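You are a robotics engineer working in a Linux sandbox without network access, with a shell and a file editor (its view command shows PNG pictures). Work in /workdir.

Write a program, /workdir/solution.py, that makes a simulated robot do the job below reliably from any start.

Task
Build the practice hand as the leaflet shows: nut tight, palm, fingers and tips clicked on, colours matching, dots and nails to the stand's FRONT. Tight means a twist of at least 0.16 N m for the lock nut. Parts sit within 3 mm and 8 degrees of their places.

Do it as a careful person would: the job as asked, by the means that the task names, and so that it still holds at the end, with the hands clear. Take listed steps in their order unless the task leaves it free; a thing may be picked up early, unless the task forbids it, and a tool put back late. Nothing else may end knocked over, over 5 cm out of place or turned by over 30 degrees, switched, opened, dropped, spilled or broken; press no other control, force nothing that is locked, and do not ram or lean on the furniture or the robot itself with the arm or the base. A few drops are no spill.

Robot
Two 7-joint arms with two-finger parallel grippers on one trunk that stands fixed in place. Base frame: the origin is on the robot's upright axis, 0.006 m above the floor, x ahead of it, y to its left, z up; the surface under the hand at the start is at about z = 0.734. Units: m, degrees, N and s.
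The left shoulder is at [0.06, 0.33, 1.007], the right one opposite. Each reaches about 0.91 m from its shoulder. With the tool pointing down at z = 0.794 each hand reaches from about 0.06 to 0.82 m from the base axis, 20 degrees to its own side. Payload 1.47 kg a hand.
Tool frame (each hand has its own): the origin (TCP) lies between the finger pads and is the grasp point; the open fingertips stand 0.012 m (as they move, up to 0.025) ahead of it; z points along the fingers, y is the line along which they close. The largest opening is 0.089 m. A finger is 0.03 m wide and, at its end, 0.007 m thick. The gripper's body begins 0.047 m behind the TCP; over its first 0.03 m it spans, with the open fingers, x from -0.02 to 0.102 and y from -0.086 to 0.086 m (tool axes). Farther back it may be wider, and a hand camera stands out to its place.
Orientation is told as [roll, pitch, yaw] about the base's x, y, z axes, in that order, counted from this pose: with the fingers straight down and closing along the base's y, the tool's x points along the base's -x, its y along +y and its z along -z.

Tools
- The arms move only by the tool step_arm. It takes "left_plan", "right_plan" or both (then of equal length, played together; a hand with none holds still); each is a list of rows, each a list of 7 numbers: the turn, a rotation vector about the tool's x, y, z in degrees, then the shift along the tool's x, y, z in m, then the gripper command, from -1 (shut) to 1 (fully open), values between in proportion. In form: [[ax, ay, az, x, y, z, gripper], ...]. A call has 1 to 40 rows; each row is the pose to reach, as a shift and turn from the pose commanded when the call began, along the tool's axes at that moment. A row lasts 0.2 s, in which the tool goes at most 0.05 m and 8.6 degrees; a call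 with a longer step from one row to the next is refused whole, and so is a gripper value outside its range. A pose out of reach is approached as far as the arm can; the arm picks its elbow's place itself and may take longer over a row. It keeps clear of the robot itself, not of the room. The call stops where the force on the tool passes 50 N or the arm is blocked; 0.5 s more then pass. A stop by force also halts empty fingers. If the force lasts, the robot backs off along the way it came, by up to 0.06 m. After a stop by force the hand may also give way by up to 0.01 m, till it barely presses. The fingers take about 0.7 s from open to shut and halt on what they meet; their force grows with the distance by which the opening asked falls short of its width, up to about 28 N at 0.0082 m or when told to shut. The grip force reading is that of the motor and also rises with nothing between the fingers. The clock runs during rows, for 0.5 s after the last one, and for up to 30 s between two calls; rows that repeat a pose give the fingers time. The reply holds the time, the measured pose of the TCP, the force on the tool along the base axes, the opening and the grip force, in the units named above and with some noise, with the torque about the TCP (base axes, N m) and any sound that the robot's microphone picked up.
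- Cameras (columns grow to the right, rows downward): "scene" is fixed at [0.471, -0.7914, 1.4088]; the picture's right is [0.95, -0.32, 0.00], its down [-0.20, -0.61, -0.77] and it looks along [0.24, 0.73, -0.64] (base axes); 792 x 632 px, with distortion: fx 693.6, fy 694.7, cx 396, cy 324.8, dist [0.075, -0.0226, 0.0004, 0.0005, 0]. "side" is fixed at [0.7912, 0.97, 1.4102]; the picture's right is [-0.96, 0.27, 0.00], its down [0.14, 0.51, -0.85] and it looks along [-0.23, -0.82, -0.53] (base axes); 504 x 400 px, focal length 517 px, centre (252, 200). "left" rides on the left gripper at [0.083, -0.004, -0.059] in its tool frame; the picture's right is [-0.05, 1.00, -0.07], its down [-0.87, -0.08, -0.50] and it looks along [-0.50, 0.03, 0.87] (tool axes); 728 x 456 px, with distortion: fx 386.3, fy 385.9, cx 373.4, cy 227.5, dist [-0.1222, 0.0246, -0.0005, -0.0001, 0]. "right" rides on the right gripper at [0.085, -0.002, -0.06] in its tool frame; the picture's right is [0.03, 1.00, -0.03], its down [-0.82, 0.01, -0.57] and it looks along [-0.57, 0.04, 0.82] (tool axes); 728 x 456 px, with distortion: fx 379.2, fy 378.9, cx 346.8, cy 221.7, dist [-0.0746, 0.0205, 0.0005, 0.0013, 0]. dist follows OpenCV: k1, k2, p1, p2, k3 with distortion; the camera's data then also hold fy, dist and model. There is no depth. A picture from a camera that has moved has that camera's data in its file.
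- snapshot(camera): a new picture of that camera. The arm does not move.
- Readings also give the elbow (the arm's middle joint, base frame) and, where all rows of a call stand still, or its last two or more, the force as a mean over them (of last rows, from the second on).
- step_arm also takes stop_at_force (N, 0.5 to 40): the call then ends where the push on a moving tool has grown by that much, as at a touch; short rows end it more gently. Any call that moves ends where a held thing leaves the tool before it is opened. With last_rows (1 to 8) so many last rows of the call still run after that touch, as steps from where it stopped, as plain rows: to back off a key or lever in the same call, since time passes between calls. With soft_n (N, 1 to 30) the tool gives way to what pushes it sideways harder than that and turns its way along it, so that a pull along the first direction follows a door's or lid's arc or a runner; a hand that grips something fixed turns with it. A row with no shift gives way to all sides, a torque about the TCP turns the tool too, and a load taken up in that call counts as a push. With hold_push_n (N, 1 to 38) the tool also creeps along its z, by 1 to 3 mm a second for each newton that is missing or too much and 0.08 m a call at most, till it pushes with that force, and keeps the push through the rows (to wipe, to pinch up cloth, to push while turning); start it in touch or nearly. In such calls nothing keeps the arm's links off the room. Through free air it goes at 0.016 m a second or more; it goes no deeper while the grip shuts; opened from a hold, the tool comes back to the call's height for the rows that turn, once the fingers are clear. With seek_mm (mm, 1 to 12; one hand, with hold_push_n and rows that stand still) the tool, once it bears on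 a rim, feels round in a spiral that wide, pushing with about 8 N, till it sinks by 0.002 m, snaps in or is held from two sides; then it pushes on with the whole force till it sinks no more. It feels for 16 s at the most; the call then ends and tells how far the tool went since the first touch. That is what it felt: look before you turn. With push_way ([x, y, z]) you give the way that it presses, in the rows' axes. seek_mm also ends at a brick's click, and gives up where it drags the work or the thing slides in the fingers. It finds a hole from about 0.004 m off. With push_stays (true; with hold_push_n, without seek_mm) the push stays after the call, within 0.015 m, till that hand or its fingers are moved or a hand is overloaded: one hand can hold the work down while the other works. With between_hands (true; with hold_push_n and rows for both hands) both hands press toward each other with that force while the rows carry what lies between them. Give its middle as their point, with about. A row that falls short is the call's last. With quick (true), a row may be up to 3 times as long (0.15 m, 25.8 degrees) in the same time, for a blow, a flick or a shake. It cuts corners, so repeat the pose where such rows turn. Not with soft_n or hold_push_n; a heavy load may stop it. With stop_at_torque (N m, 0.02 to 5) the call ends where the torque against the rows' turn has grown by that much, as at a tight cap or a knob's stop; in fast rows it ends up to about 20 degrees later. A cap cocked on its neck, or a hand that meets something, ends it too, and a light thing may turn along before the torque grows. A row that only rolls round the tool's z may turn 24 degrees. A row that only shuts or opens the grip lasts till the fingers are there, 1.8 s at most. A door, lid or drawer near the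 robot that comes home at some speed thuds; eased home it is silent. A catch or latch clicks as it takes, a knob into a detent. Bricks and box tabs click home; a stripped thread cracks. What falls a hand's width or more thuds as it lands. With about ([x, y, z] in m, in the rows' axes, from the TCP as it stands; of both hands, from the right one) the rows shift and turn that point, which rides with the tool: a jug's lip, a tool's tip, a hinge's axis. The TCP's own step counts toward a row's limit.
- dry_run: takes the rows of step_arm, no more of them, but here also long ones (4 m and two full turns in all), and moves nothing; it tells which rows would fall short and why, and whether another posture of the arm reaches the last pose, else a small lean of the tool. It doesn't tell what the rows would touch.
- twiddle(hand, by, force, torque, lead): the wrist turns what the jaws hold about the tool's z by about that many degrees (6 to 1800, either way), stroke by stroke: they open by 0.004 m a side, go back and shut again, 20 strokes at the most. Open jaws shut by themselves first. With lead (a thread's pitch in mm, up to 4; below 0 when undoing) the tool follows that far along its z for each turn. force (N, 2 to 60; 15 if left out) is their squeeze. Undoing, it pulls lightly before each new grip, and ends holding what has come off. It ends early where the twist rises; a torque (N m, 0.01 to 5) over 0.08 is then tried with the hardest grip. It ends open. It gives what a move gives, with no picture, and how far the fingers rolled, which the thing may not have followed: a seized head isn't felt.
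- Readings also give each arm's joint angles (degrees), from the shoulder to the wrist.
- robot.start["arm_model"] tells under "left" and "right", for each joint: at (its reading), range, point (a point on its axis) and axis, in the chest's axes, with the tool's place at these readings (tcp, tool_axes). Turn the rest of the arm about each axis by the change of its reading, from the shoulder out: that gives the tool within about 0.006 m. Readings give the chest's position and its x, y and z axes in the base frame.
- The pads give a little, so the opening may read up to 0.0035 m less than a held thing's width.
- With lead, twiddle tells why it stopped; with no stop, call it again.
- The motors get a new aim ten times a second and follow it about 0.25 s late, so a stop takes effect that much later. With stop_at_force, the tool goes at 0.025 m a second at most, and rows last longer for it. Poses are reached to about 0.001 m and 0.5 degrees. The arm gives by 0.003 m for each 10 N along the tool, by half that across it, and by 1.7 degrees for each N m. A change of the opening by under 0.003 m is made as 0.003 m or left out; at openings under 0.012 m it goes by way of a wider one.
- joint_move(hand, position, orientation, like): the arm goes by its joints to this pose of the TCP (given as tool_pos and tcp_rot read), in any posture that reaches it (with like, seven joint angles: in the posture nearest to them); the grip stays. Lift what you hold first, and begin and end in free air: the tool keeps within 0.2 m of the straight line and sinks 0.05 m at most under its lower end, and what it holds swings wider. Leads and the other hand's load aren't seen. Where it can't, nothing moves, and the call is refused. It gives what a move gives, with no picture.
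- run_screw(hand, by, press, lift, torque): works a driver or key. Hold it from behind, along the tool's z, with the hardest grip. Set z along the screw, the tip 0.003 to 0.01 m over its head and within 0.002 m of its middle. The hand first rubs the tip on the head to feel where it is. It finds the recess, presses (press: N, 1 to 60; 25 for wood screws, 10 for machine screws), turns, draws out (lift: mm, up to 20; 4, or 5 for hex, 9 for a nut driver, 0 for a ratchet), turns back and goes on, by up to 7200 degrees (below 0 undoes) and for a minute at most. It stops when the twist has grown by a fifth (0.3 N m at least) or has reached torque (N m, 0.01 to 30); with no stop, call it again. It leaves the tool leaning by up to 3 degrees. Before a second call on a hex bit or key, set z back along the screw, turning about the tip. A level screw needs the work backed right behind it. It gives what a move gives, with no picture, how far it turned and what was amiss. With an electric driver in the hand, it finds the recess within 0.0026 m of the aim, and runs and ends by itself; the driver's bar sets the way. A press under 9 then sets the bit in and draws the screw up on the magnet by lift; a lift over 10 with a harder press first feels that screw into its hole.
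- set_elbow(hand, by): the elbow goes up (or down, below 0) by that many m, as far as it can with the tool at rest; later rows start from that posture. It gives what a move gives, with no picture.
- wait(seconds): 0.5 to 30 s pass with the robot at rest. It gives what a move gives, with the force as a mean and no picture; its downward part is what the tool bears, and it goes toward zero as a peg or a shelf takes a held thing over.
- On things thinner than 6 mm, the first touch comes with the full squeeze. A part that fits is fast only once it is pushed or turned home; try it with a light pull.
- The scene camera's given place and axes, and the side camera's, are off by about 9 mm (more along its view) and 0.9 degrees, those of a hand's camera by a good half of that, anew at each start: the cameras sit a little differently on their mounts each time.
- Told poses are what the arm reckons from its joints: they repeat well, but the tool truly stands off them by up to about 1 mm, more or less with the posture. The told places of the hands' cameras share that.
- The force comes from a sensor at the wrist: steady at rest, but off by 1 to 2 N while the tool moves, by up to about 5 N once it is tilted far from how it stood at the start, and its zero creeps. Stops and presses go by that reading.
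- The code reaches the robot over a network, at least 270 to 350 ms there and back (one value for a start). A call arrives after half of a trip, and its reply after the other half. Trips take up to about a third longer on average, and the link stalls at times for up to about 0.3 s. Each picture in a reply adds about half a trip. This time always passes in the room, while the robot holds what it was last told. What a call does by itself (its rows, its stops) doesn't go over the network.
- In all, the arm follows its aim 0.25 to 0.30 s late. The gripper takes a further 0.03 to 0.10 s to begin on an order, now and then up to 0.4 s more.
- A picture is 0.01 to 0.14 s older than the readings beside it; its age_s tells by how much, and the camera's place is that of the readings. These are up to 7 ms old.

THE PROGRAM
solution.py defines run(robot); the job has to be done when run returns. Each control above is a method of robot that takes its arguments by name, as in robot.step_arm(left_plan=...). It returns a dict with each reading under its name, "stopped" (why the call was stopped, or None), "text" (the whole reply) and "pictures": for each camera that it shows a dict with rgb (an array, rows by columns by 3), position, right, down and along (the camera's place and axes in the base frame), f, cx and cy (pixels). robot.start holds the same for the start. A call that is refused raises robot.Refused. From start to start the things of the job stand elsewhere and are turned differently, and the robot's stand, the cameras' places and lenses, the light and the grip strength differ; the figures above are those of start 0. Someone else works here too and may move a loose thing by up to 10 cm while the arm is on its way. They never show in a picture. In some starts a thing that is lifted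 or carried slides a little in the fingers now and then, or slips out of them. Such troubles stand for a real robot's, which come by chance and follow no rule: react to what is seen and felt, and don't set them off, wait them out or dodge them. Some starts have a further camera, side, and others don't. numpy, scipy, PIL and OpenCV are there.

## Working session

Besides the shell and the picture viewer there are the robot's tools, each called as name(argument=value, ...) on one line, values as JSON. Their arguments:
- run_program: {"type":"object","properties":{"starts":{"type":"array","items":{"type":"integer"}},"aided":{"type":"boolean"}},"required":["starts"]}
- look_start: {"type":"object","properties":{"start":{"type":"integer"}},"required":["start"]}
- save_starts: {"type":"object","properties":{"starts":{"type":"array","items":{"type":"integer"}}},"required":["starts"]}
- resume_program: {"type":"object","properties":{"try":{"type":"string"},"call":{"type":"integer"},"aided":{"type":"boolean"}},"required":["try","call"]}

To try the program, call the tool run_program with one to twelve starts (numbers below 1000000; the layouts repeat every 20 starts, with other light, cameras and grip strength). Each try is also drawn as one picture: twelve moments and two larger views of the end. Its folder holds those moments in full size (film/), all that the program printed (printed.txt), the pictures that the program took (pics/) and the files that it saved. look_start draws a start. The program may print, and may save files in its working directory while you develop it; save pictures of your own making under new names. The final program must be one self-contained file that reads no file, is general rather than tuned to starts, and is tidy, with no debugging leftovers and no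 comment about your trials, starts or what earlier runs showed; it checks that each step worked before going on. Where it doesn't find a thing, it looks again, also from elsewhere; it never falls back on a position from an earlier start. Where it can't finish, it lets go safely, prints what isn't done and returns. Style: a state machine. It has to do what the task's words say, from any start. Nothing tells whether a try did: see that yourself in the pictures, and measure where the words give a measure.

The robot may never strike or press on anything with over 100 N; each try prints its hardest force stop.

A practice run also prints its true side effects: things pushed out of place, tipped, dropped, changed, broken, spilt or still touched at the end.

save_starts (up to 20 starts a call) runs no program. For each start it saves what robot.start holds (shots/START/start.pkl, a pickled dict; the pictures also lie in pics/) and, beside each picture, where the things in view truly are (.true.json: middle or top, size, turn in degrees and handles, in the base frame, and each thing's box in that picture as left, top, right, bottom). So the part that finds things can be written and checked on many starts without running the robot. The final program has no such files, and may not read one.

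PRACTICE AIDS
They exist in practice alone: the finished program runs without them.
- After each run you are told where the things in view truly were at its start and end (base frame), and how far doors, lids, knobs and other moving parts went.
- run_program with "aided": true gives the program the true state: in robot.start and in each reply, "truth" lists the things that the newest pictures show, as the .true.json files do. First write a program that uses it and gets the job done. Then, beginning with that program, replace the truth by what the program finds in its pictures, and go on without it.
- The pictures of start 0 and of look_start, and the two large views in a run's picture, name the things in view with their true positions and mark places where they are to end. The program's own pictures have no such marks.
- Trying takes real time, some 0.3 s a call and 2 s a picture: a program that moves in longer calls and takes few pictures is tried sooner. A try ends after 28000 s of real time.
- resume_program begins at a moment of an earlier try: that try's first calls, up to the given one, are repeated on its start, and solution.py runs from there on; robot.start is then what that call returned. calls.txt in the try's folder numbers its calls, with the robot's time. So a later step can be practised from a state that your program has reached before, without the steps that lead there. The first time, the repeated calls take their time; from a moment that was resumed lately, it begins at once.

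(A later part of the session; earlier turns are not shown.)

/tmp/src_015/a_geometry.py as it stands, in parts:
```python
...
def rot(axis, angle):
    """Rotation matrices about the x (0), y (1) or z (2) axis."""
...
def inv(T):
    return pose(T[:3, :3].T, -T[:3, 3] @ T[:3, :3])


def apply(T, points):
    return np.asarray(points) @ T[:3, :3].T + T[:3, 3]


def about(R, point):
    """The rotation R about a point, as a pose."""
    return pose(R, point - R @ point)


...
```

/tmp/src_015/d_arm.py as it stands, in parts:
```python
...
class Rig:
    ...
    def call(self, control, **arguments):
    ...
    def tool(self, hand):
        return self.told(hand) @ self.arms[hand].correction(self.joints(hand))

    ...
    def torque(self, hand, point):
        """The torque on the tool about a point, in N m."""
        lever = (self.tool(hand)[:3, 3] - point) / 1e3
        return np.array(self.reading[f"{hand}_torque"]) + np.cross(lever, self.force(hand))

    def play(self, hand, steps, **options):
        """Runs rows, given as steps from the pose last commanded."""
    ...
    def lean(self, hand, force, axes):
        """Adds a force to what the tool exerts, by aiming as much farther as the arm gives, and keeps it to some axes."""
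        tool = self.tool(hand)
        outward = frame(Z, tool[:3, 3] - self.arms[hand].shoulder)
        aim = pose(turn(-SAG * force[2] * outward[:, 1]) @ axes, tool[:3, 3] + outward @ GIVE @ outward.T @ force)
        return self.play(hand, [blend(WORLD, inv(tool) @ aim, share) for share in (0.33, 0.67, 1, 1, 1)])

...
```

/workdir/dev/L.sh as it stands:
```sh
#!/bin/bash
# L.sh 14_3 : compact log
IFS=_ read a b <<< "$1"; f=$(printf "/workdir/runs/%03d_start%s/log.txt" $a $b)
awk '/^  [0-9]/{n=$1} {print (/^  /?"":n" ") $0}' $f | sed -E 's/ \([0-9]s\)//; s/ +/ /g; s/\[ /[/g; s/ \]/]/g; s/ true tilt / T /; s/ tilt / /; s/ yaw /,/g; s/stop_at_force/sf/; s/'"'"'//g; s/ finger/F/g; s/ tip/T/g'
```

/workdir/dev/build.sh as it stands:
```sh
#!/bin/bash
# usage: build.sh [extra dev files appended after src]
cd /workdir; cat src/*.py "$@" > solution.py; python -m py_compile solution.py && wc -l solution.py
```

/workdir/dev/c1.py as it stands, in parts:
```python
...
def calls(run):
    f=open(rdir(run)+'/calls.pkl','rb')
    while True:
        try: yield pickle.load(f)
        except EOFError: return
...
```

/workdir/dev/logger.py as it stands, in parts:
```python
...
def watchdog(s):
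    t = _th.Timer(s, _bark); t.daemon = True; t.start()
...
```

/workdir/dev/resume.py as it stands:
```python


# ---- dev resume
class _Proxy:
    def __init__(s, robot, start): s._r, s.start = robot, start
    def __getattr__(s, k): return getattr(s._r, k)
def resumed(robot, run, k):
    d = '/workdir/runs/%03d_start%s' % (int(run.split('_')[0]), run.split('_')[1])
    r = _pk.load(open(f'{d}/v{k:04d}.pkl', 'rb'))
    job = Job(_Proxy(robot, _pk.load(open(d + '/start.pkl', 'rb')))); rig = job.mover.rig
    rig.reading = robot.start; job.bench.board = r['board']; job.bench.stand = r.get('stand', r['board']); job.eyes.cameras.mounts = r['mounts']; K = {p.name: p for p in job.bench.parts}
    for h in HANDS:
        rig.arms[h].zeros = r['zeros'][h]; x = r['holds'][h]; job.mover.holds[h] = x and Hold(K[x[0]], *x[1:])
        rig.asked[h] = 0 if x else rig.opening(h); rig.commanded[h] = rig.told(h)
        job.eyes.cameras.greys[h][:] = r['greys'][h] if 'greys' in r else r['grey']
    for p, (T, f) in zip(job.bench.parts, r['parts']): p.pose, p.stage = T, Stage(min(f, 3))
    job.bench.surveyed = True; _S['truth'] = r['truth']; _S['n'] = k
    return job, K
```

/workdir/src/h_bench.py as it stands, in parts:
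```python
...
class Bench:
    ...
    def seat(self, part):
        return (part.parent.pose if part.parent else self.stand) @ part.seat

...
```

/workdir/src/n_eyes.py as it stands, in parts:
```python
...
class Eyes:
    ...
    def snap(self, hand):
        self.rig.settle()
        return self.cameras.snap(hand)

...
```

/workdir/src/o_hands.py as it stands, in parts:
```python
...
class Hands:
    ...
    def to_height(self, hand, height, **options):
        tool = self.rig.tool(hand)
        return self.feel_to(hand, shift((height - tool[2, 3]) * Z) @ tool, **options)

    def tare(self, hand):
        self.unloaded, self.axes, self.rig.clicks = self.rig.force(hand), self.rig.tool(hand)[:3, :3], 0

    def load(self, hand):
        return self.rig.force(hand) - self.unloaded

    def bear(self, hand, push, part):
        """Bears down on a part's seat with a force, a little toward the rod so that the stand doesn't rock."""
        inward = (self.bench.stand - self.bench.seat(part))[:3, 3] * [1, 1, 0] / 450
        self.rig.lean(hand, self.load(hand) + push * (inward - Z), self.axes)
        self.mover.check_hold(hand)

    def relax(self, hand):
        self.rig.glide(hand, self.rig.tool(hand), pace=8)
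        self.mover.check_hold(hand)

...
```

View /workdir/v/m.png

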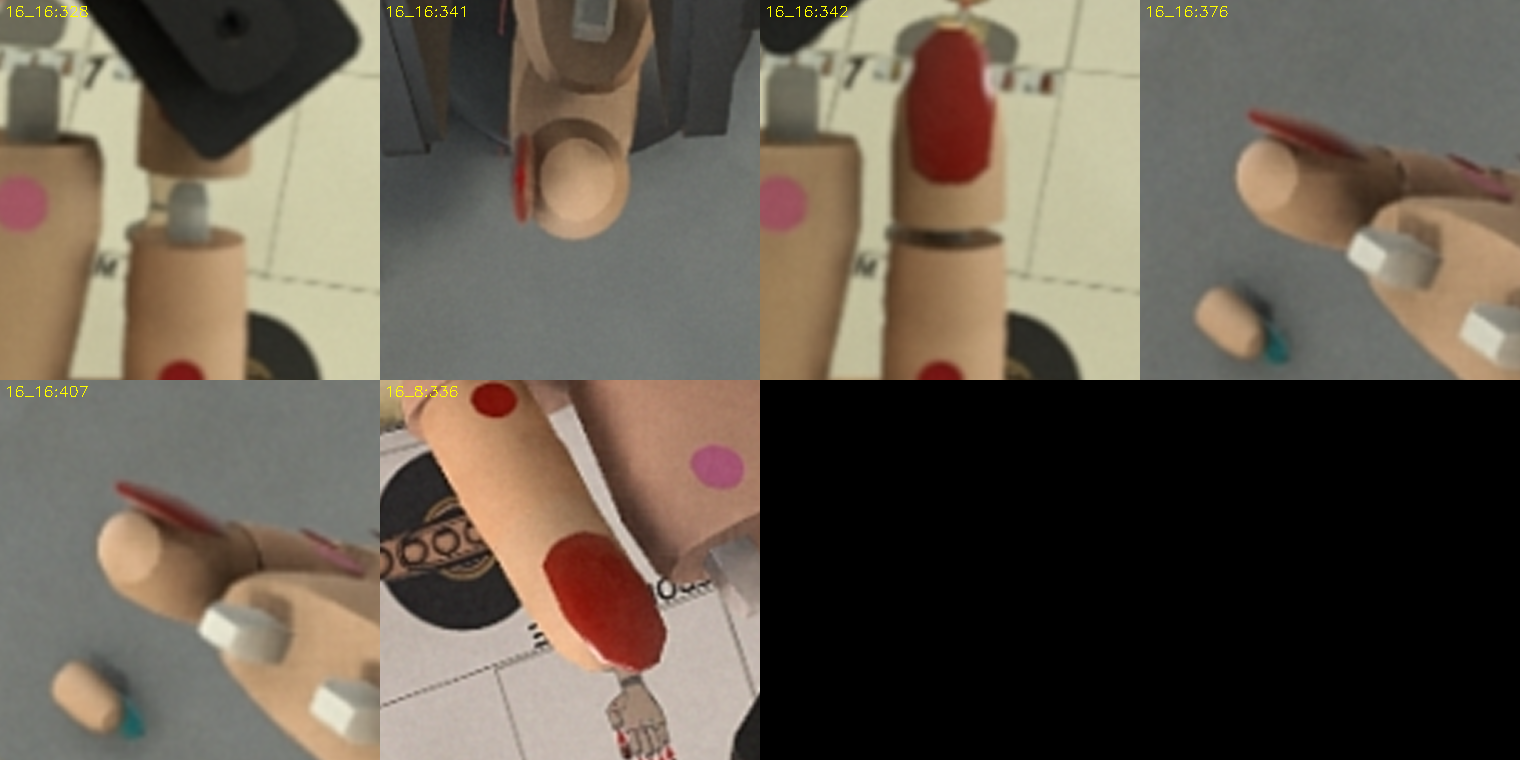

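```bash
cd /workdir; for r in 16_3 16_5 16_6 16_8 16_13 16_16; do dev/L.sh $r | grep -E "plan|bear|slide_on|release.*clicks" | awk -v r=$r '/plan/{p=$3" "$7" "$8; s=""} /bear/{gsub(/[][]/,""); if($12=="off") s=s" "$7":"$15} /release.*[Fm] clicks/{print r,p,s,$5}'; done; python3 - <<'E'
import pickle,numpy as np
np.set_printoptions(precision=2,suppress=True)
for run,a0,a1 in (('016_start16',329,338),('016_start16',351,362),('016_start3',355,363)):
  f=open(f'/workdir/runs/{run}/calls.pkl','rb');print(run);F0=None
  while True:
    try: n,c,a,r=pickle.load(f)
    except EOFError: break
    if a0<=n<=a1:
        h='left' if 'left_plan' in a else 'right';F=np.array(r[h+'_ft_force']);T=np.array(r[h+'_torque'])
        if F0 is None: F0,T0=F,T
        print(n,np.array(r[h+'_tool_pos'])*1e3,F-F0,T-T0,r.get('heard'))
E
```

```text
16_3 palm: th60 ph0  4.6:15.7 -0.4:12.5 9.4:1.5 14.2:1.3 19.5:0.5 1
16_3 thumbF: th25 ph-180  1.6:1.9 6.:1.8 9.9:1.7 14.7:1.6 19.9:1.5 24.:0.3 1
16_3 ringF: th25 ph-90  5.3:1.6 8.7:1.5 13.8:0.3 1
16_5 palm: th60 ph-180  5.5:1. 11.6:0.9 17.6:0.8 20.6:0.8 26.9:0.6 29.8:-0.1 1
16_5 thumbF: th25 ph-180  5.7:1.7 10.3:1.6 16.:1.5 19.6:1.4 26.3:1.3 27.4:-0.7 1
16_6 palm: th95 ph100  4.6:0.3 10.8:0.3 15.9:0.1 21.:0.1 24.1:-0.9 1
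16_6 thumbF: th30 ph-180  5.7:1.6 9.4:1.5 14.8:1.5 20.7:1.3 22.5:0.5 1
16_6 ringF: th30 ph-80  4.7:1.4 11.:1.2 13.8:0.5 1
16_8 palm: th-90 ph-80  7.1:0.9 11.:1. 16.8:0.7 21.:-0.1 1
16_8 thumbF: th-15 ph0  4.9:1.9 10.4:1.8 16.4:1.7 20.5:1.6 25.1:0.6 1
16_8 ringF: th-35 ph0  4.8:1.4 10.9:1.2 15.:1.1 19.4:-0. 1
16_13 palm: th60 ph-180  3.:1.1 6.9:1. 12.5:0.9 16.2:0.9 21.4:0.8 26.7:0.8 31.5:0.7 35.7:-0.3 1
16_13 thumbF: th25 ph-180  6.1:1.5 10.4:1.4 15.1:1.4 20.6:1.2 24.:-1. 29.3:-2.3 1
16_13 ringF: th15 ph-90  5.9:1.3 9.9:1.2 14.3:-0. 1
16_16 palm: th40 ph-180  6.:0.6 9.9:0.6 15.2:0.5 20.2:0.1 24.8:-0.7 1
16_16 thumbF: th25 ph-180  5.7:1.6 9.6:1.4 14.4:0.5 1
016_start16
329 [727.   78.9 955.2] [0. 0. 0.] [0. 0. 0.] None
330 [728.   79.1 949.9] [ 0.1 -0.4  0.9] [ 0.01 -0.02  0.02] None
331 [726.8  79.4 949.8] [ 2.1 -1.5  4.4] [-0.04 -0.08  0.  ] None
332 [727.4  79.6 949.1] [ 1.6 -1.1  9.8] [-0.03 -0.08  0.  ] None
333 [727.8  79.8 947.9] [ 0.8 -1.4 13.9] [-0.09 -0.05  0.  ] None
334 [727.7  79.9 947.7] [ 0.2 -2.  16.3] [-0.12 -0.05  0.01] None
335 [727.6  79.9 946.9] [ 1.6 -3.3 18.8] [-0.2  -0.12  0.01] None
336 [728.   80.3 945.3] [ 3.1 -3.9 24.2] [-0.2  -0.11 -0.12] None
337 [727.8  81.4 938.8] [ 3.4 -4.7 22.7] [-0.19 -0.1  -0.11] None
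338 [727.7  81.5 938.9] [ 3.5 -1.2  0. ] [-0.03 -0.04 -0.04] None
016_start16
351 [735.9  62.4 963.6] [0. 0. 0.] [0. 0. 0.] None
352 [735.5  62.8 956.7] [ 0.1 -0.4  3.2] [0.02 0.01 0.04] None
353 [735.4  62.7 956.7] [1.3 0.6 6.5] [0.11 0.01 0.  ] None
354 [735.3  63.1 956.7] [ 0.7 -0.5 10.1] [0.11 0.03 0.03] None
355 [735.4  63.2 956.6] [ 1.1 -0.9 15.5] [ 0.22  0.05 -0.07] None
356 [735.   63.3 956.9] [ 0.9 -0.8 20.8] [ 0.32  0.08 -0.03] None
357 [734.9  63.7 956.9] [ 1.  -1.2 25.3] [ 0.32  0.09 -0.12] None
358 [734.9  63.6 956.6] [ 1.  -3.2 29.7] [ 0.43  0.11 -0.12] None
359 [734.8  63.7 956.5] [ 1.8 -2.7 36.4] [ 0.5   0.13 -0.16] None
360 [734.6  64.1 956.3] [ 2.5 -3.  38.6] [ 0.52  0.12 -0.18] None
361 [734.8  64.4 956.2] [ 1.5 -3.8 41.8] [ 0.52  0.15 -0.15] None
362 [734.6  64.4 956.5] [0.4 0.  0.5] [ 0.01 -0.01  0.01] None
016_start3
355 [696.1   5.5 950.3] [0. 0. 0.] [0. 0. 0.] None
356 [696.1   5.5 945.8] [ 0.3 -0.1  0.9] [-0.01 -0.01 -0.01] None
357 [695.7   5.6 945.8] [ 2.3 -2.7  5.2] [-0.12 -0.08 -0.01] None
358 [695.9   5.2 945. ] [ 0.4 -1.8  9.1] [-0.12 -0.03 -0.02] None
359 [696.1   4.8 943.1] [ 2.4 -3.5 13.3] [-0.17 -0.09 -0.01] None
360 [696.1   4.8 943. ] [ 1.1 -3.6 14.9] [-0.17 -0.07  0.  ] None
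361 [695.9   5.  942.1] [ 1.6 -3.2 18.7] [-0.15 -0.06 -0.01] None
362 [695.8   5.  938.1] [ 3.2 -4.6 20.5] [-0.32 -0.14  0.01] snap
363 [695.6   5.1 938.2] [ 2.8 -2.8  1. ] [ 0.01 -0.06  0.01] None
```

```bash
cd /workdir; cat > dev/e17.py <<'E'


watchdog(600)
def run(robot):
    job, K = resumed(robot, '16_16', 328); H = job.hands; rig = H.rig; h = 'left'; p = K['thumb tip']
    _S['aim'] = job.bench.seat(p); z0 = 943.1
    def show(s): print(s, (rig.tool(h)[:3, 3] - [727.6, 80.2, z0]).round(1), H.load(h).round(1), ((rig.torque(h, top) - T0) * 1e3).round(), 'CLICK' * rig.clicks)
    top = apply(job.bench.seat(p), 8 * Z)
    rig.call('wait', seconds=1); H.tare(h); T0 = rig.torque(h, top)
    H.to_height(h, z0 + 5, pace=0.5, force=2); show('touch')
    for f in (3, 6, 9, 12):
        H.bear(h, f, p); show(f)
    rig.call('wait', seconds=5); show('wait')
    H.relax(h); show('relax')
    for k in range(7):
        rig.lean(h, 1.5 * Z, H.axes); show('up')
    H.relax(h); H.to_height(h, z0 + 5, pace=0.5, force=2); H.bear(h, 7, p); show('again')
    for ax in (2, 1, 0):
        for a in (3, -6, 3):
            T = rig.tool(h); rig.play(h, [inv(T) @ about(rot(ax, a * s), top) @ T for s in (0.33, 0.67, 1, 1, 1)]); show(f'ax{ax} {a}')
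        H.bear(h, 7, p); show('bear')
E
dev/build.sh dev/logger.py dev/resume.py dev/e17.py
```

```text
2564 solution.py
```

resume_program(try="016_start16", call=329, aided=true)

```text
start 16: the program did not end by itself; ended at 588 s after 7 calls; force stops 0; side effects: hand thumb tip is still touched; picture: runs/017_start16/film.png
truly, at the start (base frame, m): wrist collar middle [0.58, 0.204, 0.747], turned 162.0 degrees; wrist sleeve middle [0.586, -0.057, 0.762], turned -124.0 degrees; lock nut middle [0.648, 0.402, 0.75], turned 12.0 degrees; practice palm middle [0.804, -0.033, 0.795], turned -80.0 degrees; practice thumb middle [0.582, 0.342, 0.746], turned 66.0 degrees; practice index finger middle [0.761, 0.469, 0.771], turned -1.0 degrees; practice middle finger middle [0.77, 0.25, 0.776], turned 178.0 degrees; practice ring finger middle [0.762, 0.428, 0.773], turned 41.0 degrees; practice little finger middle [0.768, 0.305, 0.765], turned 118.0 degrees; red nail fingertip middle [0.74, -0.179, 0.753], turned 9.0 degrees; pink nail fingertip middle [0.578, -0.124, 0.744], turned 34.0 degrees; purple nail fingertip middle [0.613, 0.068, 0.752], turned -156.0 degrees; teal nail fingertip middle [0.846, -0.066, 0.751], turned -176.0 degrees; yellow nail fingertip middle [0.749, -0.222, 0.75], turned -146.0 degrees; guest towel middle [0.704, -0.444, 0.756], its own corners [[0.658, -0.397, 0.738], [0.72, -0.457, 0.742], [0.787, -0.54, 0.741], [0.751, -0.335, 0.741]], 35% lying open; practice hand stand middle [0.734, 0.138, 0.798], turned -88.0 degrees
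truly, at the end (base frame, m): wrist collar middle [0.574, 0.205, 0.747], turned 163.0 degrees; wrist sleeve middle [0.58, -0.057, 0.762], turned -125.0 degrees; lock nut middle [0.645, 0.403, 0.75], turned 11.0 degrees; practice palm middle [0.728, 0.124, 0.887], turned -87.0 degrees; practice thumb middle [0.73, 0.076, 0.899], turned -88.0 degrees; practice index finger middle [0.759, 0.468, 0.771], turned -2.0 degrees; practice middle finger middle [0.765, 0.248, 0.776], turned 178.0 degrees; practice ring finger middle [0.76, 0.426, 0.773], turned 40.0 degrees; practice little finger middle [0.763, 0.303, 0.765], turned 117.0 degrees; red nail fingertip middle [0.729, 0.077, 0.933], turned -84.0 degrees; pink nail fingertip middle [0.578, -0.124, 0.744], turned 34.0 degrees; purple nail fingertip middle [0.605, 0.069, 0.752], turned -157.0 degrees; teal nail fingertip middle [0.836, -0.069, 0.751], turned -177.0 degrees; yellow nail fingertip middle [0.737, -0.223, 0.75], turned -147.0 degrees; practice hand stand middle [0.727, 0.137, 0.798], turned -89.0 degrees; practice hand board middle [0.737, 0.137, 0.743], turned -89.0 degrees
touch [ 0.6 -0.2  7.8] [ 0.2 -0.3  1. ] [  4. -22.  10.] 
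3 [0.4 0.8 7.3] [ 0.  -1.   2.6] [ 15. -45.  32.] 
6 [0.1 0.9 6.7] [ 0.5 -0.9  5.3] [ 25. -21.  10.] 
9 [0.1 0.8 6.4] [-0.2 -0.4  7.8] [ 22. -36.  22.] 
12 [-0.   0.8  6.3] [ 1.3 -1.6 11.6] [ 29. -68.  18.]
```

```bash
cd /workdir; sed -i 's/^watchdog(600)//; s/^    job, K = resumed/    watchdog(500); job, K = resumed/' dev/e17.py; dev/build.sh dev/logger.py dev/resume.py dev/e17.py
```

```text
2564 solution.py
```

resume_program(try="016_start16", call=329, aided=true)

```text
start 16: the program ran to its end; ended at 632 s after 30 calls; force stops 0; side effects: hand thumb tip is still touched; picture: runs/018_start16/film.png
truly, at the start (base frame, m): wrist collar middle [0.58, 0.204, 0.747], turned 162.0 degrees; wrist sleeve middle [0.586, -0.057, 0.762], turned -124.0 degrees; lock nut middle [0.648, 0.402, 0.75], turned 12.0 degrees; practice palm middle [0.804, -0.033, 0.795], turned -80.0 degrees; practice thumb middle [0.582, 0.342, 0.746], turned 66.0 degrees; practice index finger middle [0.761, 0.469, 0.771], turned -1.0 degrees; practice middle finger middle [0.77, 0.25, 0.776], turned 178.0 degrees; practice ring finger middle [0.762, 0.428, 0.773], turned 41.0 degrees; practice little finger middle [0.768, 0.305, 0.765], turned 118.0 degrees; red nail fingertip middle [0.74, -0.179, 0.753], turned 9.0 degrees; pink nail fingertip middle [0.578, -0.124, 0.744], turned 34.0 degrees; purple nail fingertip middle [0.613, 0.068, 0.752], turned -156.0 degrees; teal nail fingertip middle [0.846, -0.066, 0.751], turned -176.0 degrees; yellow nail fingertip middle [0.749, -0.222, 0.75], turned -146.0 degrees; guest towel middle [0.704, -0.444, 0.756], its own corners [[0.658, -0.397, 0.738], [0.72, -0.457, 0.742], [0.787, -0.54, 0.741],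 [0.751, -0.335, 0.741]], 35% lying open; practice hand stand middle [0.734, 0.138, 0.798], turned -88.0 degrees
truly, at the end (base frame, m): wrist collar middle [0.574, 0.205, 0.747], turned 163.0 degrees; wrist sleeve middle [0.58, -0.057, 0.762], turned -125.0 degrees; lock nut middle [0.645, 0.403, 0.75], turned 11.0 degrees; practice palm middle [0.728, 0.124, 0.887], turned -87.0 degrees; practice thumb middle [0.73, 0.077, 0.899], turned -88.0 degrees; practice index finger middle [0.759, 0.468, 0.771], turned -2.0 degrees; practice middle finger middle [0.765, 0.248, 0.776], turned 178.0 degrees; practice ring finger middle [0.76, 0.426, 0.773], turned 40.0 degrees; practice little finger middle [0.763, 0.303, 0.765], turned 117.0 degrees; red nail fingertip middle [0.729, 0.077, 0.933], turned -83.0 degrees; pink nail fingertip middle [0.578, -0.124, 0.744], turned 34.0 degrees; purple nail fingertip middle [0.605, 0.069, 0.752], turned -157.0 degrees; teal nail fingertip middle [0.835, -0.069, 0.751], turned -177.0 degrees; yellow nail fingertip middle [0.737, -0.223, 0.75], turned -147.0 degrees; practice hand stand middle [0.727, 0.138, 0.798], turned -89.0 degrees; practice hand board middle [0.737, 0.138, 0.743], turned -89.0 degrees
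touch [ 0.6 -0.2  7.8] [ 0.4 -0.3  1. ] [  4.  15. -11.] 
3 [0.4 0.7 7.3] [ 0.3 -1.   2.5] [4. 6. 1.] 
6 [0.2 0.8 6.6] [ 0.5 -0.8  5.3] [ 22.  20. -11.] 
9 [0.1 0.8 6.3] [ 0.2 -1.3  8.9] [ 25.  21. -17.] 
12 [0.2 1.  6.1] [ 1.6 -1.2 10.7] [ -7.   8. -25.] 
wait [0.2 1.  6.1] [ 1.5 -1.4 10.8] [20. -5. -4.] 
relax [0.3 1.2 6.1] [ 1.1 -2.1  1.2] [  1.  17. -11.] 
up [0.4 1.3 7. ] [ 0.  -0.6 -0.4] [16. 29. -9.] 
up [0.6 1.2 8.7] [ 0.  -0.1 -0.1] [  2. -10.   0.] 
up [0.6 1.  9.8] [ 0.  -0.1 -0.2] [ -8.  -0. -10.] 
up [ 1.6  1.  11.8] [ 0.1 -0.1  0.1] [ 23.  25. -11.] 
up [ 1.4  1.2 12.9] [ 0.1 -0.3 -0.1] [ 30.  15. -10.] 
up [ 1.4  1.  13.9] [ 0.1 -0.1 -0.2] [ 12.  15. -11.] 
up [ 1.6  1.4 15.4] [ 0.  -0.3 -0.1] [30. 11.  0.] 
again [1.2 2.1 7.9] [ 1.3 -2.4  5. ] [-11. -18.   5.] 
ax2 3 [0.9 1.9 7.7] [ 1.7 -2.7  5.2] [-11.  -4. -15.] 
ax2 -6 [1.1 2.1 7.4] [ 1.2 -2.6  5.2] [-24. -12.  -3.] 
ax2 3 [1.  1.9 7.2] [-0.7 -1.9  5.7] [ 35. -21.  18.] 
bear [0.8 1.7 7.3] [ 0.9 -2.5  6.3] [ 27.  -8. -10.] 
ax1 3 [2.3 1.3 7.2] [ 1.5 -2.7  6.4] [ 32.  23. -27.] 
ax1 -6 [-0.8  1.5  6.6] [ 1.2 -2.6  6.4] [-42. -20. -18.] 
ax1 3 [0.9 1.2 6.8] [ 0.2 -2.3  6.6] [ 18.  20. -27.] 
bear [1.  1.3 6.7] [ 0.3 -0.9  6.5] [-26.  42. -40.] 
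ax0 3 [ 0.7 -0.5  6.9] [ 1.1 -1.9  4.9] [-11.  -4. -10.] 
ax0 -6 [0.6 2.9 6.4] [ 1.4 -1.5  5.2] [-18.  36. -37.] 
ax0 3 [0.6 1.4 6.2] [ 0.4 -1.3  5.4] [10. -5. -9.] 
bear [0.5 1.3 6.2] [ 2.1 -1.8  7.3] [ 46.  33. -28.]
```

```bash
cd /workdir; cat > dev/e17.py <<'E'


def run(robot):
    watchdog(500); job, K = resumed(robot, '16_16', 328); H = job.hands; rig = H.rig; h = 'left'; p = K['thumb tip']
    _S['aim'] = job.bench.seat(p); z0 = 943.1
    def show(s): print(s, (rig.tool(h)[:3, 3] - [727.6, 80.2, z0]).round(1), H.load(h).round(1), 'CLICK' * rig.clicks)
    def true():
        job.eyes.snap('right'); t = _S['truth']['red nail fingertip']; print('   true', t['centre'], t['yaw'], t['tilt'], _S['truth']['practice thumb']['yaw'])
    def wig(ax, a):
        T = rig.tool(h); rig.play(h, [inv(T) @ about(rot(ax, a * s), top) @ T for s in (0.33, 0.67, 1, 1, 1)]); show(f'ax{ax} {a}')
    top = apply(job.bench.seat(p), 7 * Z)
    rig.call('wait', seconds=1); H.tare(h)
    H.to_height(h, z0 + 5, pace=0.5, force=2)
    for f in (4, 8): H.bear(h, f, p); show(f)
    true()
    for a in (-3, -3, -3): wig(2, a)
    true(); wig(2, 4); H.axes = rig.tool(h)[:3, :3]
    for f in (10, 12, 14, 15): H.bear(h, f, p); show(f)
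    true(); H.relax(h); show('relax')
    for k in range(4):
        rig.lean(h, 1.5 * Z, H.axes); show('up')
    H.relax(h); H.to_height(h, z0 + 3, pace=0.5, force=2)
    for f in (6, 10, 14): H.bear(h, f, p); show(f)
    for ax in (1, 0, 2):
        for a in (3, -6, 3): wig(ax, a)
        H.bear(h, 14, p); show('bear')
    true()
E
dev/build.sh dev/logger.py dev/resume.py dev/e17.py
```

```text
2570 solution.py
```

resume_program(try="016_start16", call=329, aided=true)

```text
start 16: the program ran to its end; ended at 634 s after 38 calls; force stops 0; side effects: hand thumb tip is still touched; picture: runs/019_start16/film.png
truly, at the start (base frame, m): wrist collar middle [0.58, 0.204, 0.747], turned 162.0 degrees; wrist sleeve middle [0.586, -0.057, 0.762], turned -124.0 degrees; lock nut middle [0.648, 0.402, 0.75], turned 12.0 degrees; practice palm middle [0.804, -0.033, 0.795], turned -80.0 degrees; practice thumb middle [0.582, 0.342, 0.746], turned 66.0 degrees; practice index finger middle [0.761, 0.469, 0.771], turned -1.0 degrees; practice middle finger middle [0.77, 0.25, 0.776], turned 178.0 degrees; practice ring finger middle [0.762, 0.428, 0.773], turned 41.0 degrees; practice little finger middle [0.768, 0.305, 0.765], turned 118.0 degrees; red nail fingertip middle [0.74, -0.179, 0.753], turned 9.0 degrees; pink nail fingertip middle [0.578, -0.124, 0.744], turned 34.0 degrees; purple nail fingertip middle [0.613, 0.068, 0.752], turned -156.0 degrees; teal nail fingertip middle [0.846, -0.066, 0.751], turned -176.0 degrees; yellow nail fingertip middle [0.749, -0.222, 0.75], turned -146.0 degrees; guest towel middle [0.704, -0.444, 0.756], its own corners [[0.658, -0.397, 0.738], [0.72, -0.457, 0.742], [0.787, -0.54, 0.741],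 [0.751, -0.335, 0.741]], 35% lying open; practice hand stand middle [0.734, 0.138, 0.798], turned -88.0 degrees
truly, at the end (base frame, m): wrist collar middle [0.574, 0.205, 0.747], turned 163.0 degrees; wrist sleeve middle [0.58, -0.057, 0.762], turned -125.0 degrees; lock nut middle [0.645, 0.403, 0.75], turned 11.0 degrees; practice palm middle [0.728, 0.124, 0.887], turned -87.0 degrees; practice thumb middle [0.73, 0.076, 0.899], turned -87.0 degrees; practice index finger middle [0.759, 0.468, 0.771], turned -2.0 degrees; practice middle finger middle [0.765, 0.248, 0.776], turned 178.0 degrees; practice ring finger middle [0.76, 0.426, 0.773], turned 40.0 degrees; practice little finger middle [0.763, 0.303, 0.765], turned 117.0 degrees; red nail fingertip middle [0.729, 0.077, 0.93], turned -87.0 degrees; pink nail fingertip middle [0.578, -0.124, 0.744], turned 34.0 degrees; purple nail fingertip middle [0.605, 0.069, 0.752], turned -157.0 degrees; teal nail fingertip middle [0.835, -0.069, 0.751], turned -177.0 degrees; yellow nail fingertip middle [0.737, -0.223, 0.75], turned -147.0 degrees; practice hand stand middle [0.728, 0.137, 0.798], turned -88.0 degrees; practice hand board middle [0.737, 0.138, 0.743], turned -89.0 degrees
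4 [0.1 0.8 7.1] [-0.4 -0.4  3.4] 
8 [-0.   0.8  6.4] [ 0.6 -1.3  7. ] 
   true [0.729, 0.077, 0.933] -84.0 2 -88.0
ax2 -3 [0.2 0.9 6.3] [ 0.4 -1.5  7.1] 
ax2 -3 [0.4 1.1 6.2] [ 0.8 -2.1  7.4] 
ax2 -3 [1.1 1.1 6.5] [ 1.  -1.9  7.2] 
   true [0.729, 0.077, 0.933] -93.0 2 -88.0
ax2 4 [0.7 1.  6.4] [ 1.1 -2.   6.2] 
10 [0.6 1.1 6.4] [ 1.5 -1.7  9.2] 
12 [0.8 1.  6.3] [ 0.6 -1.2 12.5] 
14 [1.  1.  6.3] [ 0.9 -2.4 13.4] 
15 [1.  0.8 4.9] [ 0.9 -2.3 13.7] 
   true [0.729, 0.076, 0.931] -89.0 2 -88.0
relax [1.3 0.9 4.9] [ 0.7 -1.4  1.4] 
up [1.1 0.8 4.9] [ 0.  -0.5 -1.9] 
up [1.2 0.9 5. ] [-2.7  0.3 -3.6] 
up [2.6 1.7 9.5] [-0.4  0.1  0. ] 
up [1.9 1.2 9.7] [-0.3 -0.1 -0.1] 
6 [1.  1.9 7.4] [ 0.7 -1.6  5.4] 
10 [1.  1.5 6.6] [ 1.  -2.1  8.6] 
14 [0.7 1.3 6.2] [ 0.8 -2.  12.8] 
ax1 3 [2.5 1.2 6. ] [ 2.6 -3.3 11.3] 
ax1 -6 [-0.6  1.1  5.2] [ 2.7 -3.5 10.8] 
ax1 3 [1.1 1.3 5.1] [ 2.9 -3.1 11.6] 
bear [1.2 1.2 5.1] [ 0.9 -2.  13.2] 
ax0 3 [ 1.1 -0.8  5. ] [ 0.7 -2.  12.8] 
ax0 -6 [1.4 2.5 4.4] [ 0.  -2.2 12.5] 
ax0 3 [1.3 0.9 4.3] [ 1.  -2.2 11.9] 
bear [1.3 0.7 4.3] [ 0.9 -2.6 13.8] 
ax2 3 [1.1 0.6 4.1] [ 0.  -1.5 14. ] 
ax2 -6 [1.5 0.7 4. ] [ 0.8 -2.5 13.8] 
ax2 3 [1.4 0.7 3.9] [-0.9 -1.2 13.2] 
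bear [1.2 0.9 3.8] [ 1.2 -2.9 13.9] 
   true [0.729, 0.077, 0.93] -87.0 2 -87.0
```

```bash
cd /workdir; wc -l src/*.py; cat dev/build.sh; cat dev/logger.py; cat dev/e17.py; cat dev/resume.py
```

```text
   123 src/a_geometry.py
   150 src/b_solids.py
   143 src/c_parts.py
   228 src/d_arm.py
   104 src/e_view.py
    94 src/f_fit.py
   109 src/g_calibrate.py
    63 src/h_bench.py
   202 src/i_mover.py
    81 src/j_find.py
   204 src/k_parts_find.py
   110 src/l_grasp.py
   198 src/m_planner.py
   225 src/n_eyes.py
   269 src/o_hands.py
   127 src/p_job.py
  2430 total
#!/bin/bash
# usage: build.sh [extra dev files appended after src]
cd /workdir; cat src/*.py "$@" > solution.py; python -m py_compile solution.py && wc -l solution.py

# ---- dev logging
import pickle as _pk, time as _tm, traceback as _tb
import threading as _th, os as _os
def _bark():
    print('WATCHDOG', file=_L, flush=True); import faulthandler; faulthandler.dump_traceback(_L); _os._exit(3)
def watchdog(s):
    t = _th.Timer(s, _bark); t.daemon = True; t.start()
_L = open('log.txt', 'w'); _S = dict(n=0, views=0, truth={}); _C = open('calls.pkl', 'wb')
np.set_printoptions(precision=1, suppress=True, linewidth=200)
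def LOG(*a): print(*a, file=_L, flush=True)
_NAMES = {'collar': 'wrist collar', 'sleeve': 'wrist sleeve', 'nut': 'lock nut', 'palm': 'practice palm'}
for _d in DIGITS:
    _NAMES[_d.name + ' finger'] = 'practice thumb' if _d.name == 'thumb' else f'practice {_d.name} finger'; _NAMES[_d.name + ' tip'] = f'{_d.colour} nail fingertip'
def _call(self, control, _f=Rig.call, **a):
    _S['n'] += 1
    try: r = _f(self, control, **a)
    except Trouble as e: LOG(_S['n'], 'REFUSED', e, 'like' in a and (self.joints(a['hand']).round().tolist(), np.round(a['like']).tolist())); raise
    for t in r.get('truth') or []: _S['truth'][t['name']] = t
    if control != 'snapshot': _pk.dump((_S['n'], control, a, {k: x for k, x in r.items() if k not in ('pictures', 'truth')}), _C); _C.flush()
    if control == 'snapshot': _S['pic'] = r['pictures'][a['camera']]; return r
    if control == 'wait' and a['seconds'] == 0.5: return r
    h = a.get('hand') or ('left' if 'left_plan' in a else 'right')
    opts = {k: (np.round(v, 2).tolist() if isinstance(v, (list, float)) else v) for k, v in a.items() if k not in ('hand', 'position', 'orientation', 'like', 'left_plan', 'right_plan', 'push_way', 'about')}
    extra = {k: v for k, v in r.items() if not k.startswith(('left', 'right', 'chest', 'stopped ', 'stops so')) and k not in ('text', 'pictures', 'truth', 'time_s') and v}
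    if 'stopped' in extra: extra['stopped'] = extra['stopped'].split('; the commanded')[0].replace('the force on the tool changed by as much as was asked', 'touch').replace('stopped in ', '').replace(f' ({h} hand)', '')
    if control == 'joint_move' and abs(self.joints(h) - a['like']).max() > 8: extra['differs'] = (self.joints(h) - a['like']).round()
    LOG(f"  {_S['n']} t{r['time_s']:.0f} {control[:5]} {h[0]}", self.tool(h)[:3, 3], 'F', self.force(h), f"Tz{r[h + '_torque'][2]:.2f} w{self.opening(h):.1f}", opts or '', extra or '')
    return r
Rig.call = _call
def _snap(self, hand, _f=Cameras.snap):
    v = _f(self, hand); v.id = _S['n']; m = _S['mover']
    rec = dict(pic=dict(_S['pic'], rgb=cv2.imencode('.png', v.rgb)[1]), hand=hand, joints=v.joints, pose=v.pose, tool=v.tool, grey=v.grey.copy(), truth=dict(_S['truth']),
               tools={h: self.rig.tool(h) for h in HANDS}, openings={h: self.rig.opening(h) for h in HANDS}, board=m.bench.board,
               stand=m.bench.stand, greys={h: g.copy() for h, g in self.greys.items()}, parts=[(p.pose, int(p.stage)) for p in m.bench.parts], holds={h: x and (x.part.name, x.pose, x.width) for h, x in m.holds.items()},
               mounts=dict(self.mounts), zeros={h: self.rig.arms[h].zeros for h in HANDS}, reading={k: x for k, x in self.rig.reading.items() if k not in ('pictures', 'text', 'truth')})
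    _pk.dump(rec, open(f"v{v.id:04d}.pkl", 'wb')); LOG(f'  {v.id} snap {hand}')
    return v
Cameras.snap = _snap
def _minit(self, *a, _f=Mover.__init__):
    _f(self, *a); _S['mover'] = self; _pk.dump(self.rig.robot.start, open('start.pkl', 'wb'))
Mover.__init__ = _minit
def TRUE(part, T):
    t = _S['truth'].get(_NAMES[part.name])
    if T is None: return 'None'
    s = f"{apply(T, part.shape.middle)} tilt {angle_between(T[:3, 2], Z):.1f} yaw {heading(T[:3, 0]):.1f}"
    return s + (f" | err {apply(T, part.shape.middle) - np.array(t['centre']) * 1e3} true tilt {t['tilt']} yaw {t['yaw']}" if t else '')
def _trace(cls, name, after=None):
    f = getattr(cls, name)
    def g(self, *a, **k):
        t = _tm.process_time()
        if not after: LOG(name, *[x.name if isinstance(x, Part) else x for x in a if isinstance(x, (str, Part))])
        r = f(self, *a, **k)
        if after: LOG(f'{name} ({_tm.process_time() - t:.0f}s)', after(self, r, *a))
        return r
    setattr(cls, name, g)
def _mv(m):
    G = m.grasp.pose
    return f"{m.hand} merit {m.grasp.merit:.2f} th{angle_between(G[:3,2],-Z)*np.sign(G[2,0]+1e-9):.0f} ph{wrap(heading(G[:3,1])-90):.0f} w{m.grasp.width:.1f} cost {m.cost:.1f} to {m.goal.pose[:3, 3]}"
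_trace(Planner, 'plan', lambda s, r: f"{s.part.name}: {_mv(r.move)} seats={r.seats} " + (_mv(r.takeover) if r.takeover else ''))
_trace(Eyes, 'inspect', lambda s, r, p: f"{p.name} {TRUE(p, p.pose)}")
_trace(Eyes, 'confirm', lambda s, r, p, h: f"{p.name} q{_S['q']:.2f} {TRUE(p, p.pose)}")
_trace(Eyes, 'sight_held', lambda s, r, h, *a: f"q{r:.2f} {TRUE(s.mover.holds[h].part, s.rig.tool(h) @ s.mover.holds[h].pose)} inhand {s.mover.holds[h].pose[:3, 3]}")
def _aim(s, r, hs):
    h = hs[0]; _S['aim'] = r @ s.mover.holds[h].pose
    return f"{len(hs)} {r[:3, 3]} move {(_S['aim'] - s.mover.held_pose(h))[:3, 3]} turn {turn_of(r @ inv(s.rig.tool(h)))}"
_trace(Eyes, 'aim', _aim)
def _standerr(s):
    t = _S['truth'].get('practice hand stand'); T = s.bench.stand
    return f"{T[:2, 3]} {heading(T[:3, 0]):.1f} true {np.array(t['centre'][:2]) * 1e3} {t['yaw']}" if t else ''
def support(*a, _f=support):
    r = _f(*a); _S['sup'] = _S.get('sup', [])[-2:] + [round(float(r), 2)]; return r
_trace(Eyes, 'track', lambda s, r, *a: f"s{_S['sup']} {_standerr(s)}")
_trace(Hands, 'slide_on', lambda s, r, h, g, k: f"{s.mover.holds[h].part.name} k{k} {r} off {(s.mover.held_pose(h) - _S['aim'])[:3, 3]}")
_trace(Hands, 'bear', lambda s, r, h, f, p: f"{f} load {s.load(h)} turned {turn_of(pose(s.rig.tool(h)[:3, :3] @ s.axes.T))}" + (f" off {(s.mover.held_pose(h) - _S['aim'])[:3, 3]}" if s.mover.holds[h] else '') + ' CLICK' * s.rig.clicks)
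_trace(Hands, 'stroke', lambda s, r, *a: f"{r:.2f}")
def _release(self, h, _f=Hands.release):
    p = self.mover.holds[h].part
    LOG('release', p.name, *([f"clicks {self.rig.clicks} off", (self.mover.held_pose(h) - _S['aim'])[:3, 3]] if p.stage > 1 and 'aim' in _S else [])); return _f(self, h)
Hands.release = _release
def _state(name):
    f = getattr(Job, name)
    def g(self):
        try: return f(self)
        except Trouble as e: LOG(f"!! {name} [{self.part.name}] n{_S['n']}:", e); raise
        except Exception: LOG('!! CRASH', _tb.format_exc()); raise
    setattr(Job, name, g)
for _s in list(State)[:-1]: _state(_s.name.lower())
_trace(Eyes, 'survey', lambda s, r, *a: f"board {s.bench.board[:3, 3]} {heading(s.bench.board[:3, 0]):.1f} missing {[p.name for p in s.bench.parts if p.pose is None]}")
_trace(Eyes, 'search', lambda s, r, p: f"{p.name} {TRUE(p, p.pose)}")
_trace(Eyes, 'on_seat', lambda s, r, p, v: f"{p.name} q{r[0]:.2f} {(inv(s.bench.seat(p)) @ r[1])[:3, 3]} {turn_of(inv(s.bench.seat(p)) @ r[1])} SEAT {TRUE(p, s.bench.seat(p))}")
for _n in ('press', 'withdraw', 'tighten', 'pick', 'set_down', 'hand_over', 'put_on'): _trace(Hands, _n)
def _match(self, *a, _f=Eyes.match):
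    _S['q'] = _f(self, *a); return _S['q']
Eyes.match = _match


def run(robot):
    watchdog(500); job, K = resumed(robot, '16_16', 328); H = job.hands; rig = H.rig; h = 'left'; p = K['thumb tip']
    _S['aim'] = job.bench.seat(p); z0 = 943.1
    def show(s): print(s, (rig.tool(h)[:3, 3] - [727.6, 80.2, z0]).round(1), H.load(h).round(1), 'CLICK' * rig.clicks)
    def true():
        job.eyes.snap('right'); t = _S['truth']['red nail fingertip']; print('   true', t['centre'], t['yaw'], t['tilt'], _S['truth']['practice thumb']['yaw'])
    def wig(ax, a):
        T = rig.tool(h); rig.play(h, [inv(T) @ about(rot(ax, a * s), top) @ T for s in (0.33, 0.67, 1, 1, 1)]); show(f'ax{ax} {a}')
    top = apply(job.bench.seat(p), 7 * Z)
    rig.call('wait', seconds=1); H.tare(h)
    H.to_height(h, z0 + 5, pace=0.5, force=2)
    for f in (4, 8): H.bear(h, f, p); show(f)
    true()
    for a in (-3, -3, -3): wig(2, a)
    true(); wig(2, 4); H.axes = rig.tool(h)[:3, :3]
    for f in (10, 12, 14, 15): H.bear(h, f, p); show(f)
    true(); H.relax(h); show('relax')
    for k in range(4):
        rig.lean(h, 1.5 * Z, H.axes); show('up')
    H.relax(h); H.to_height(h, z0 + 3, pace=0.5, force=2)
    for f in (6, 10, 14): H.bear(h, f, p); show(f)
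    for ax in (1, 0, 2):
        for a in (3, -6, 3): wig(ax, a)
        H.bear(h, 14, p); show('bear')
    true()


# ---- dev resume
class _Proxy:
    def __init__(s, robot, start): s._r, s.start = robot, start
    def __getattr__(s, k): return getattr(s._r, k)
def resumed(robot, run, k):
    d = '/workdir/runs/%03d_start%s' % (int(run.split('_')[0]), run.split('_')[1])
    r = _pk.load(open(f'{d}/v{k:04d}.pkl', 'rb'))
    job = Job(_Proxy(robot, _pk.load(open(d + '/start.pkl', 'rb')))); rig = job.mover.rig
    rig.reading = robot.start; job.bench.board = r['board']; job.bench.stand = r.get('stand', r['board']); job.eyes.cameras.mounts = r['mounts']; K = {p.name: p for p in job.bench.parts}
    for h in HANDS:
        rig.arms[h].zeros = r['zeros'][h]; x = r['holds'][h]; job.mover.holds[h] = x and Hold(K[x[0]], *x[1:])
        rig.asked[h] = 0 if x else rig.opening(h); rig.commanded[h] = rig.told(h)
        job.eyes.cameras.greys[h][:] = r['greys'][h] if 'greys' in r else r['grey']
    for p, (T, f) in zip(job.bench.parts, r['parts']): p.pose, p.stage = T, Stage(min(f, 3))
    job.bench.surveyed = True; _S['truth'] = r['truth']; _S['n'] = k
    return job, K
```

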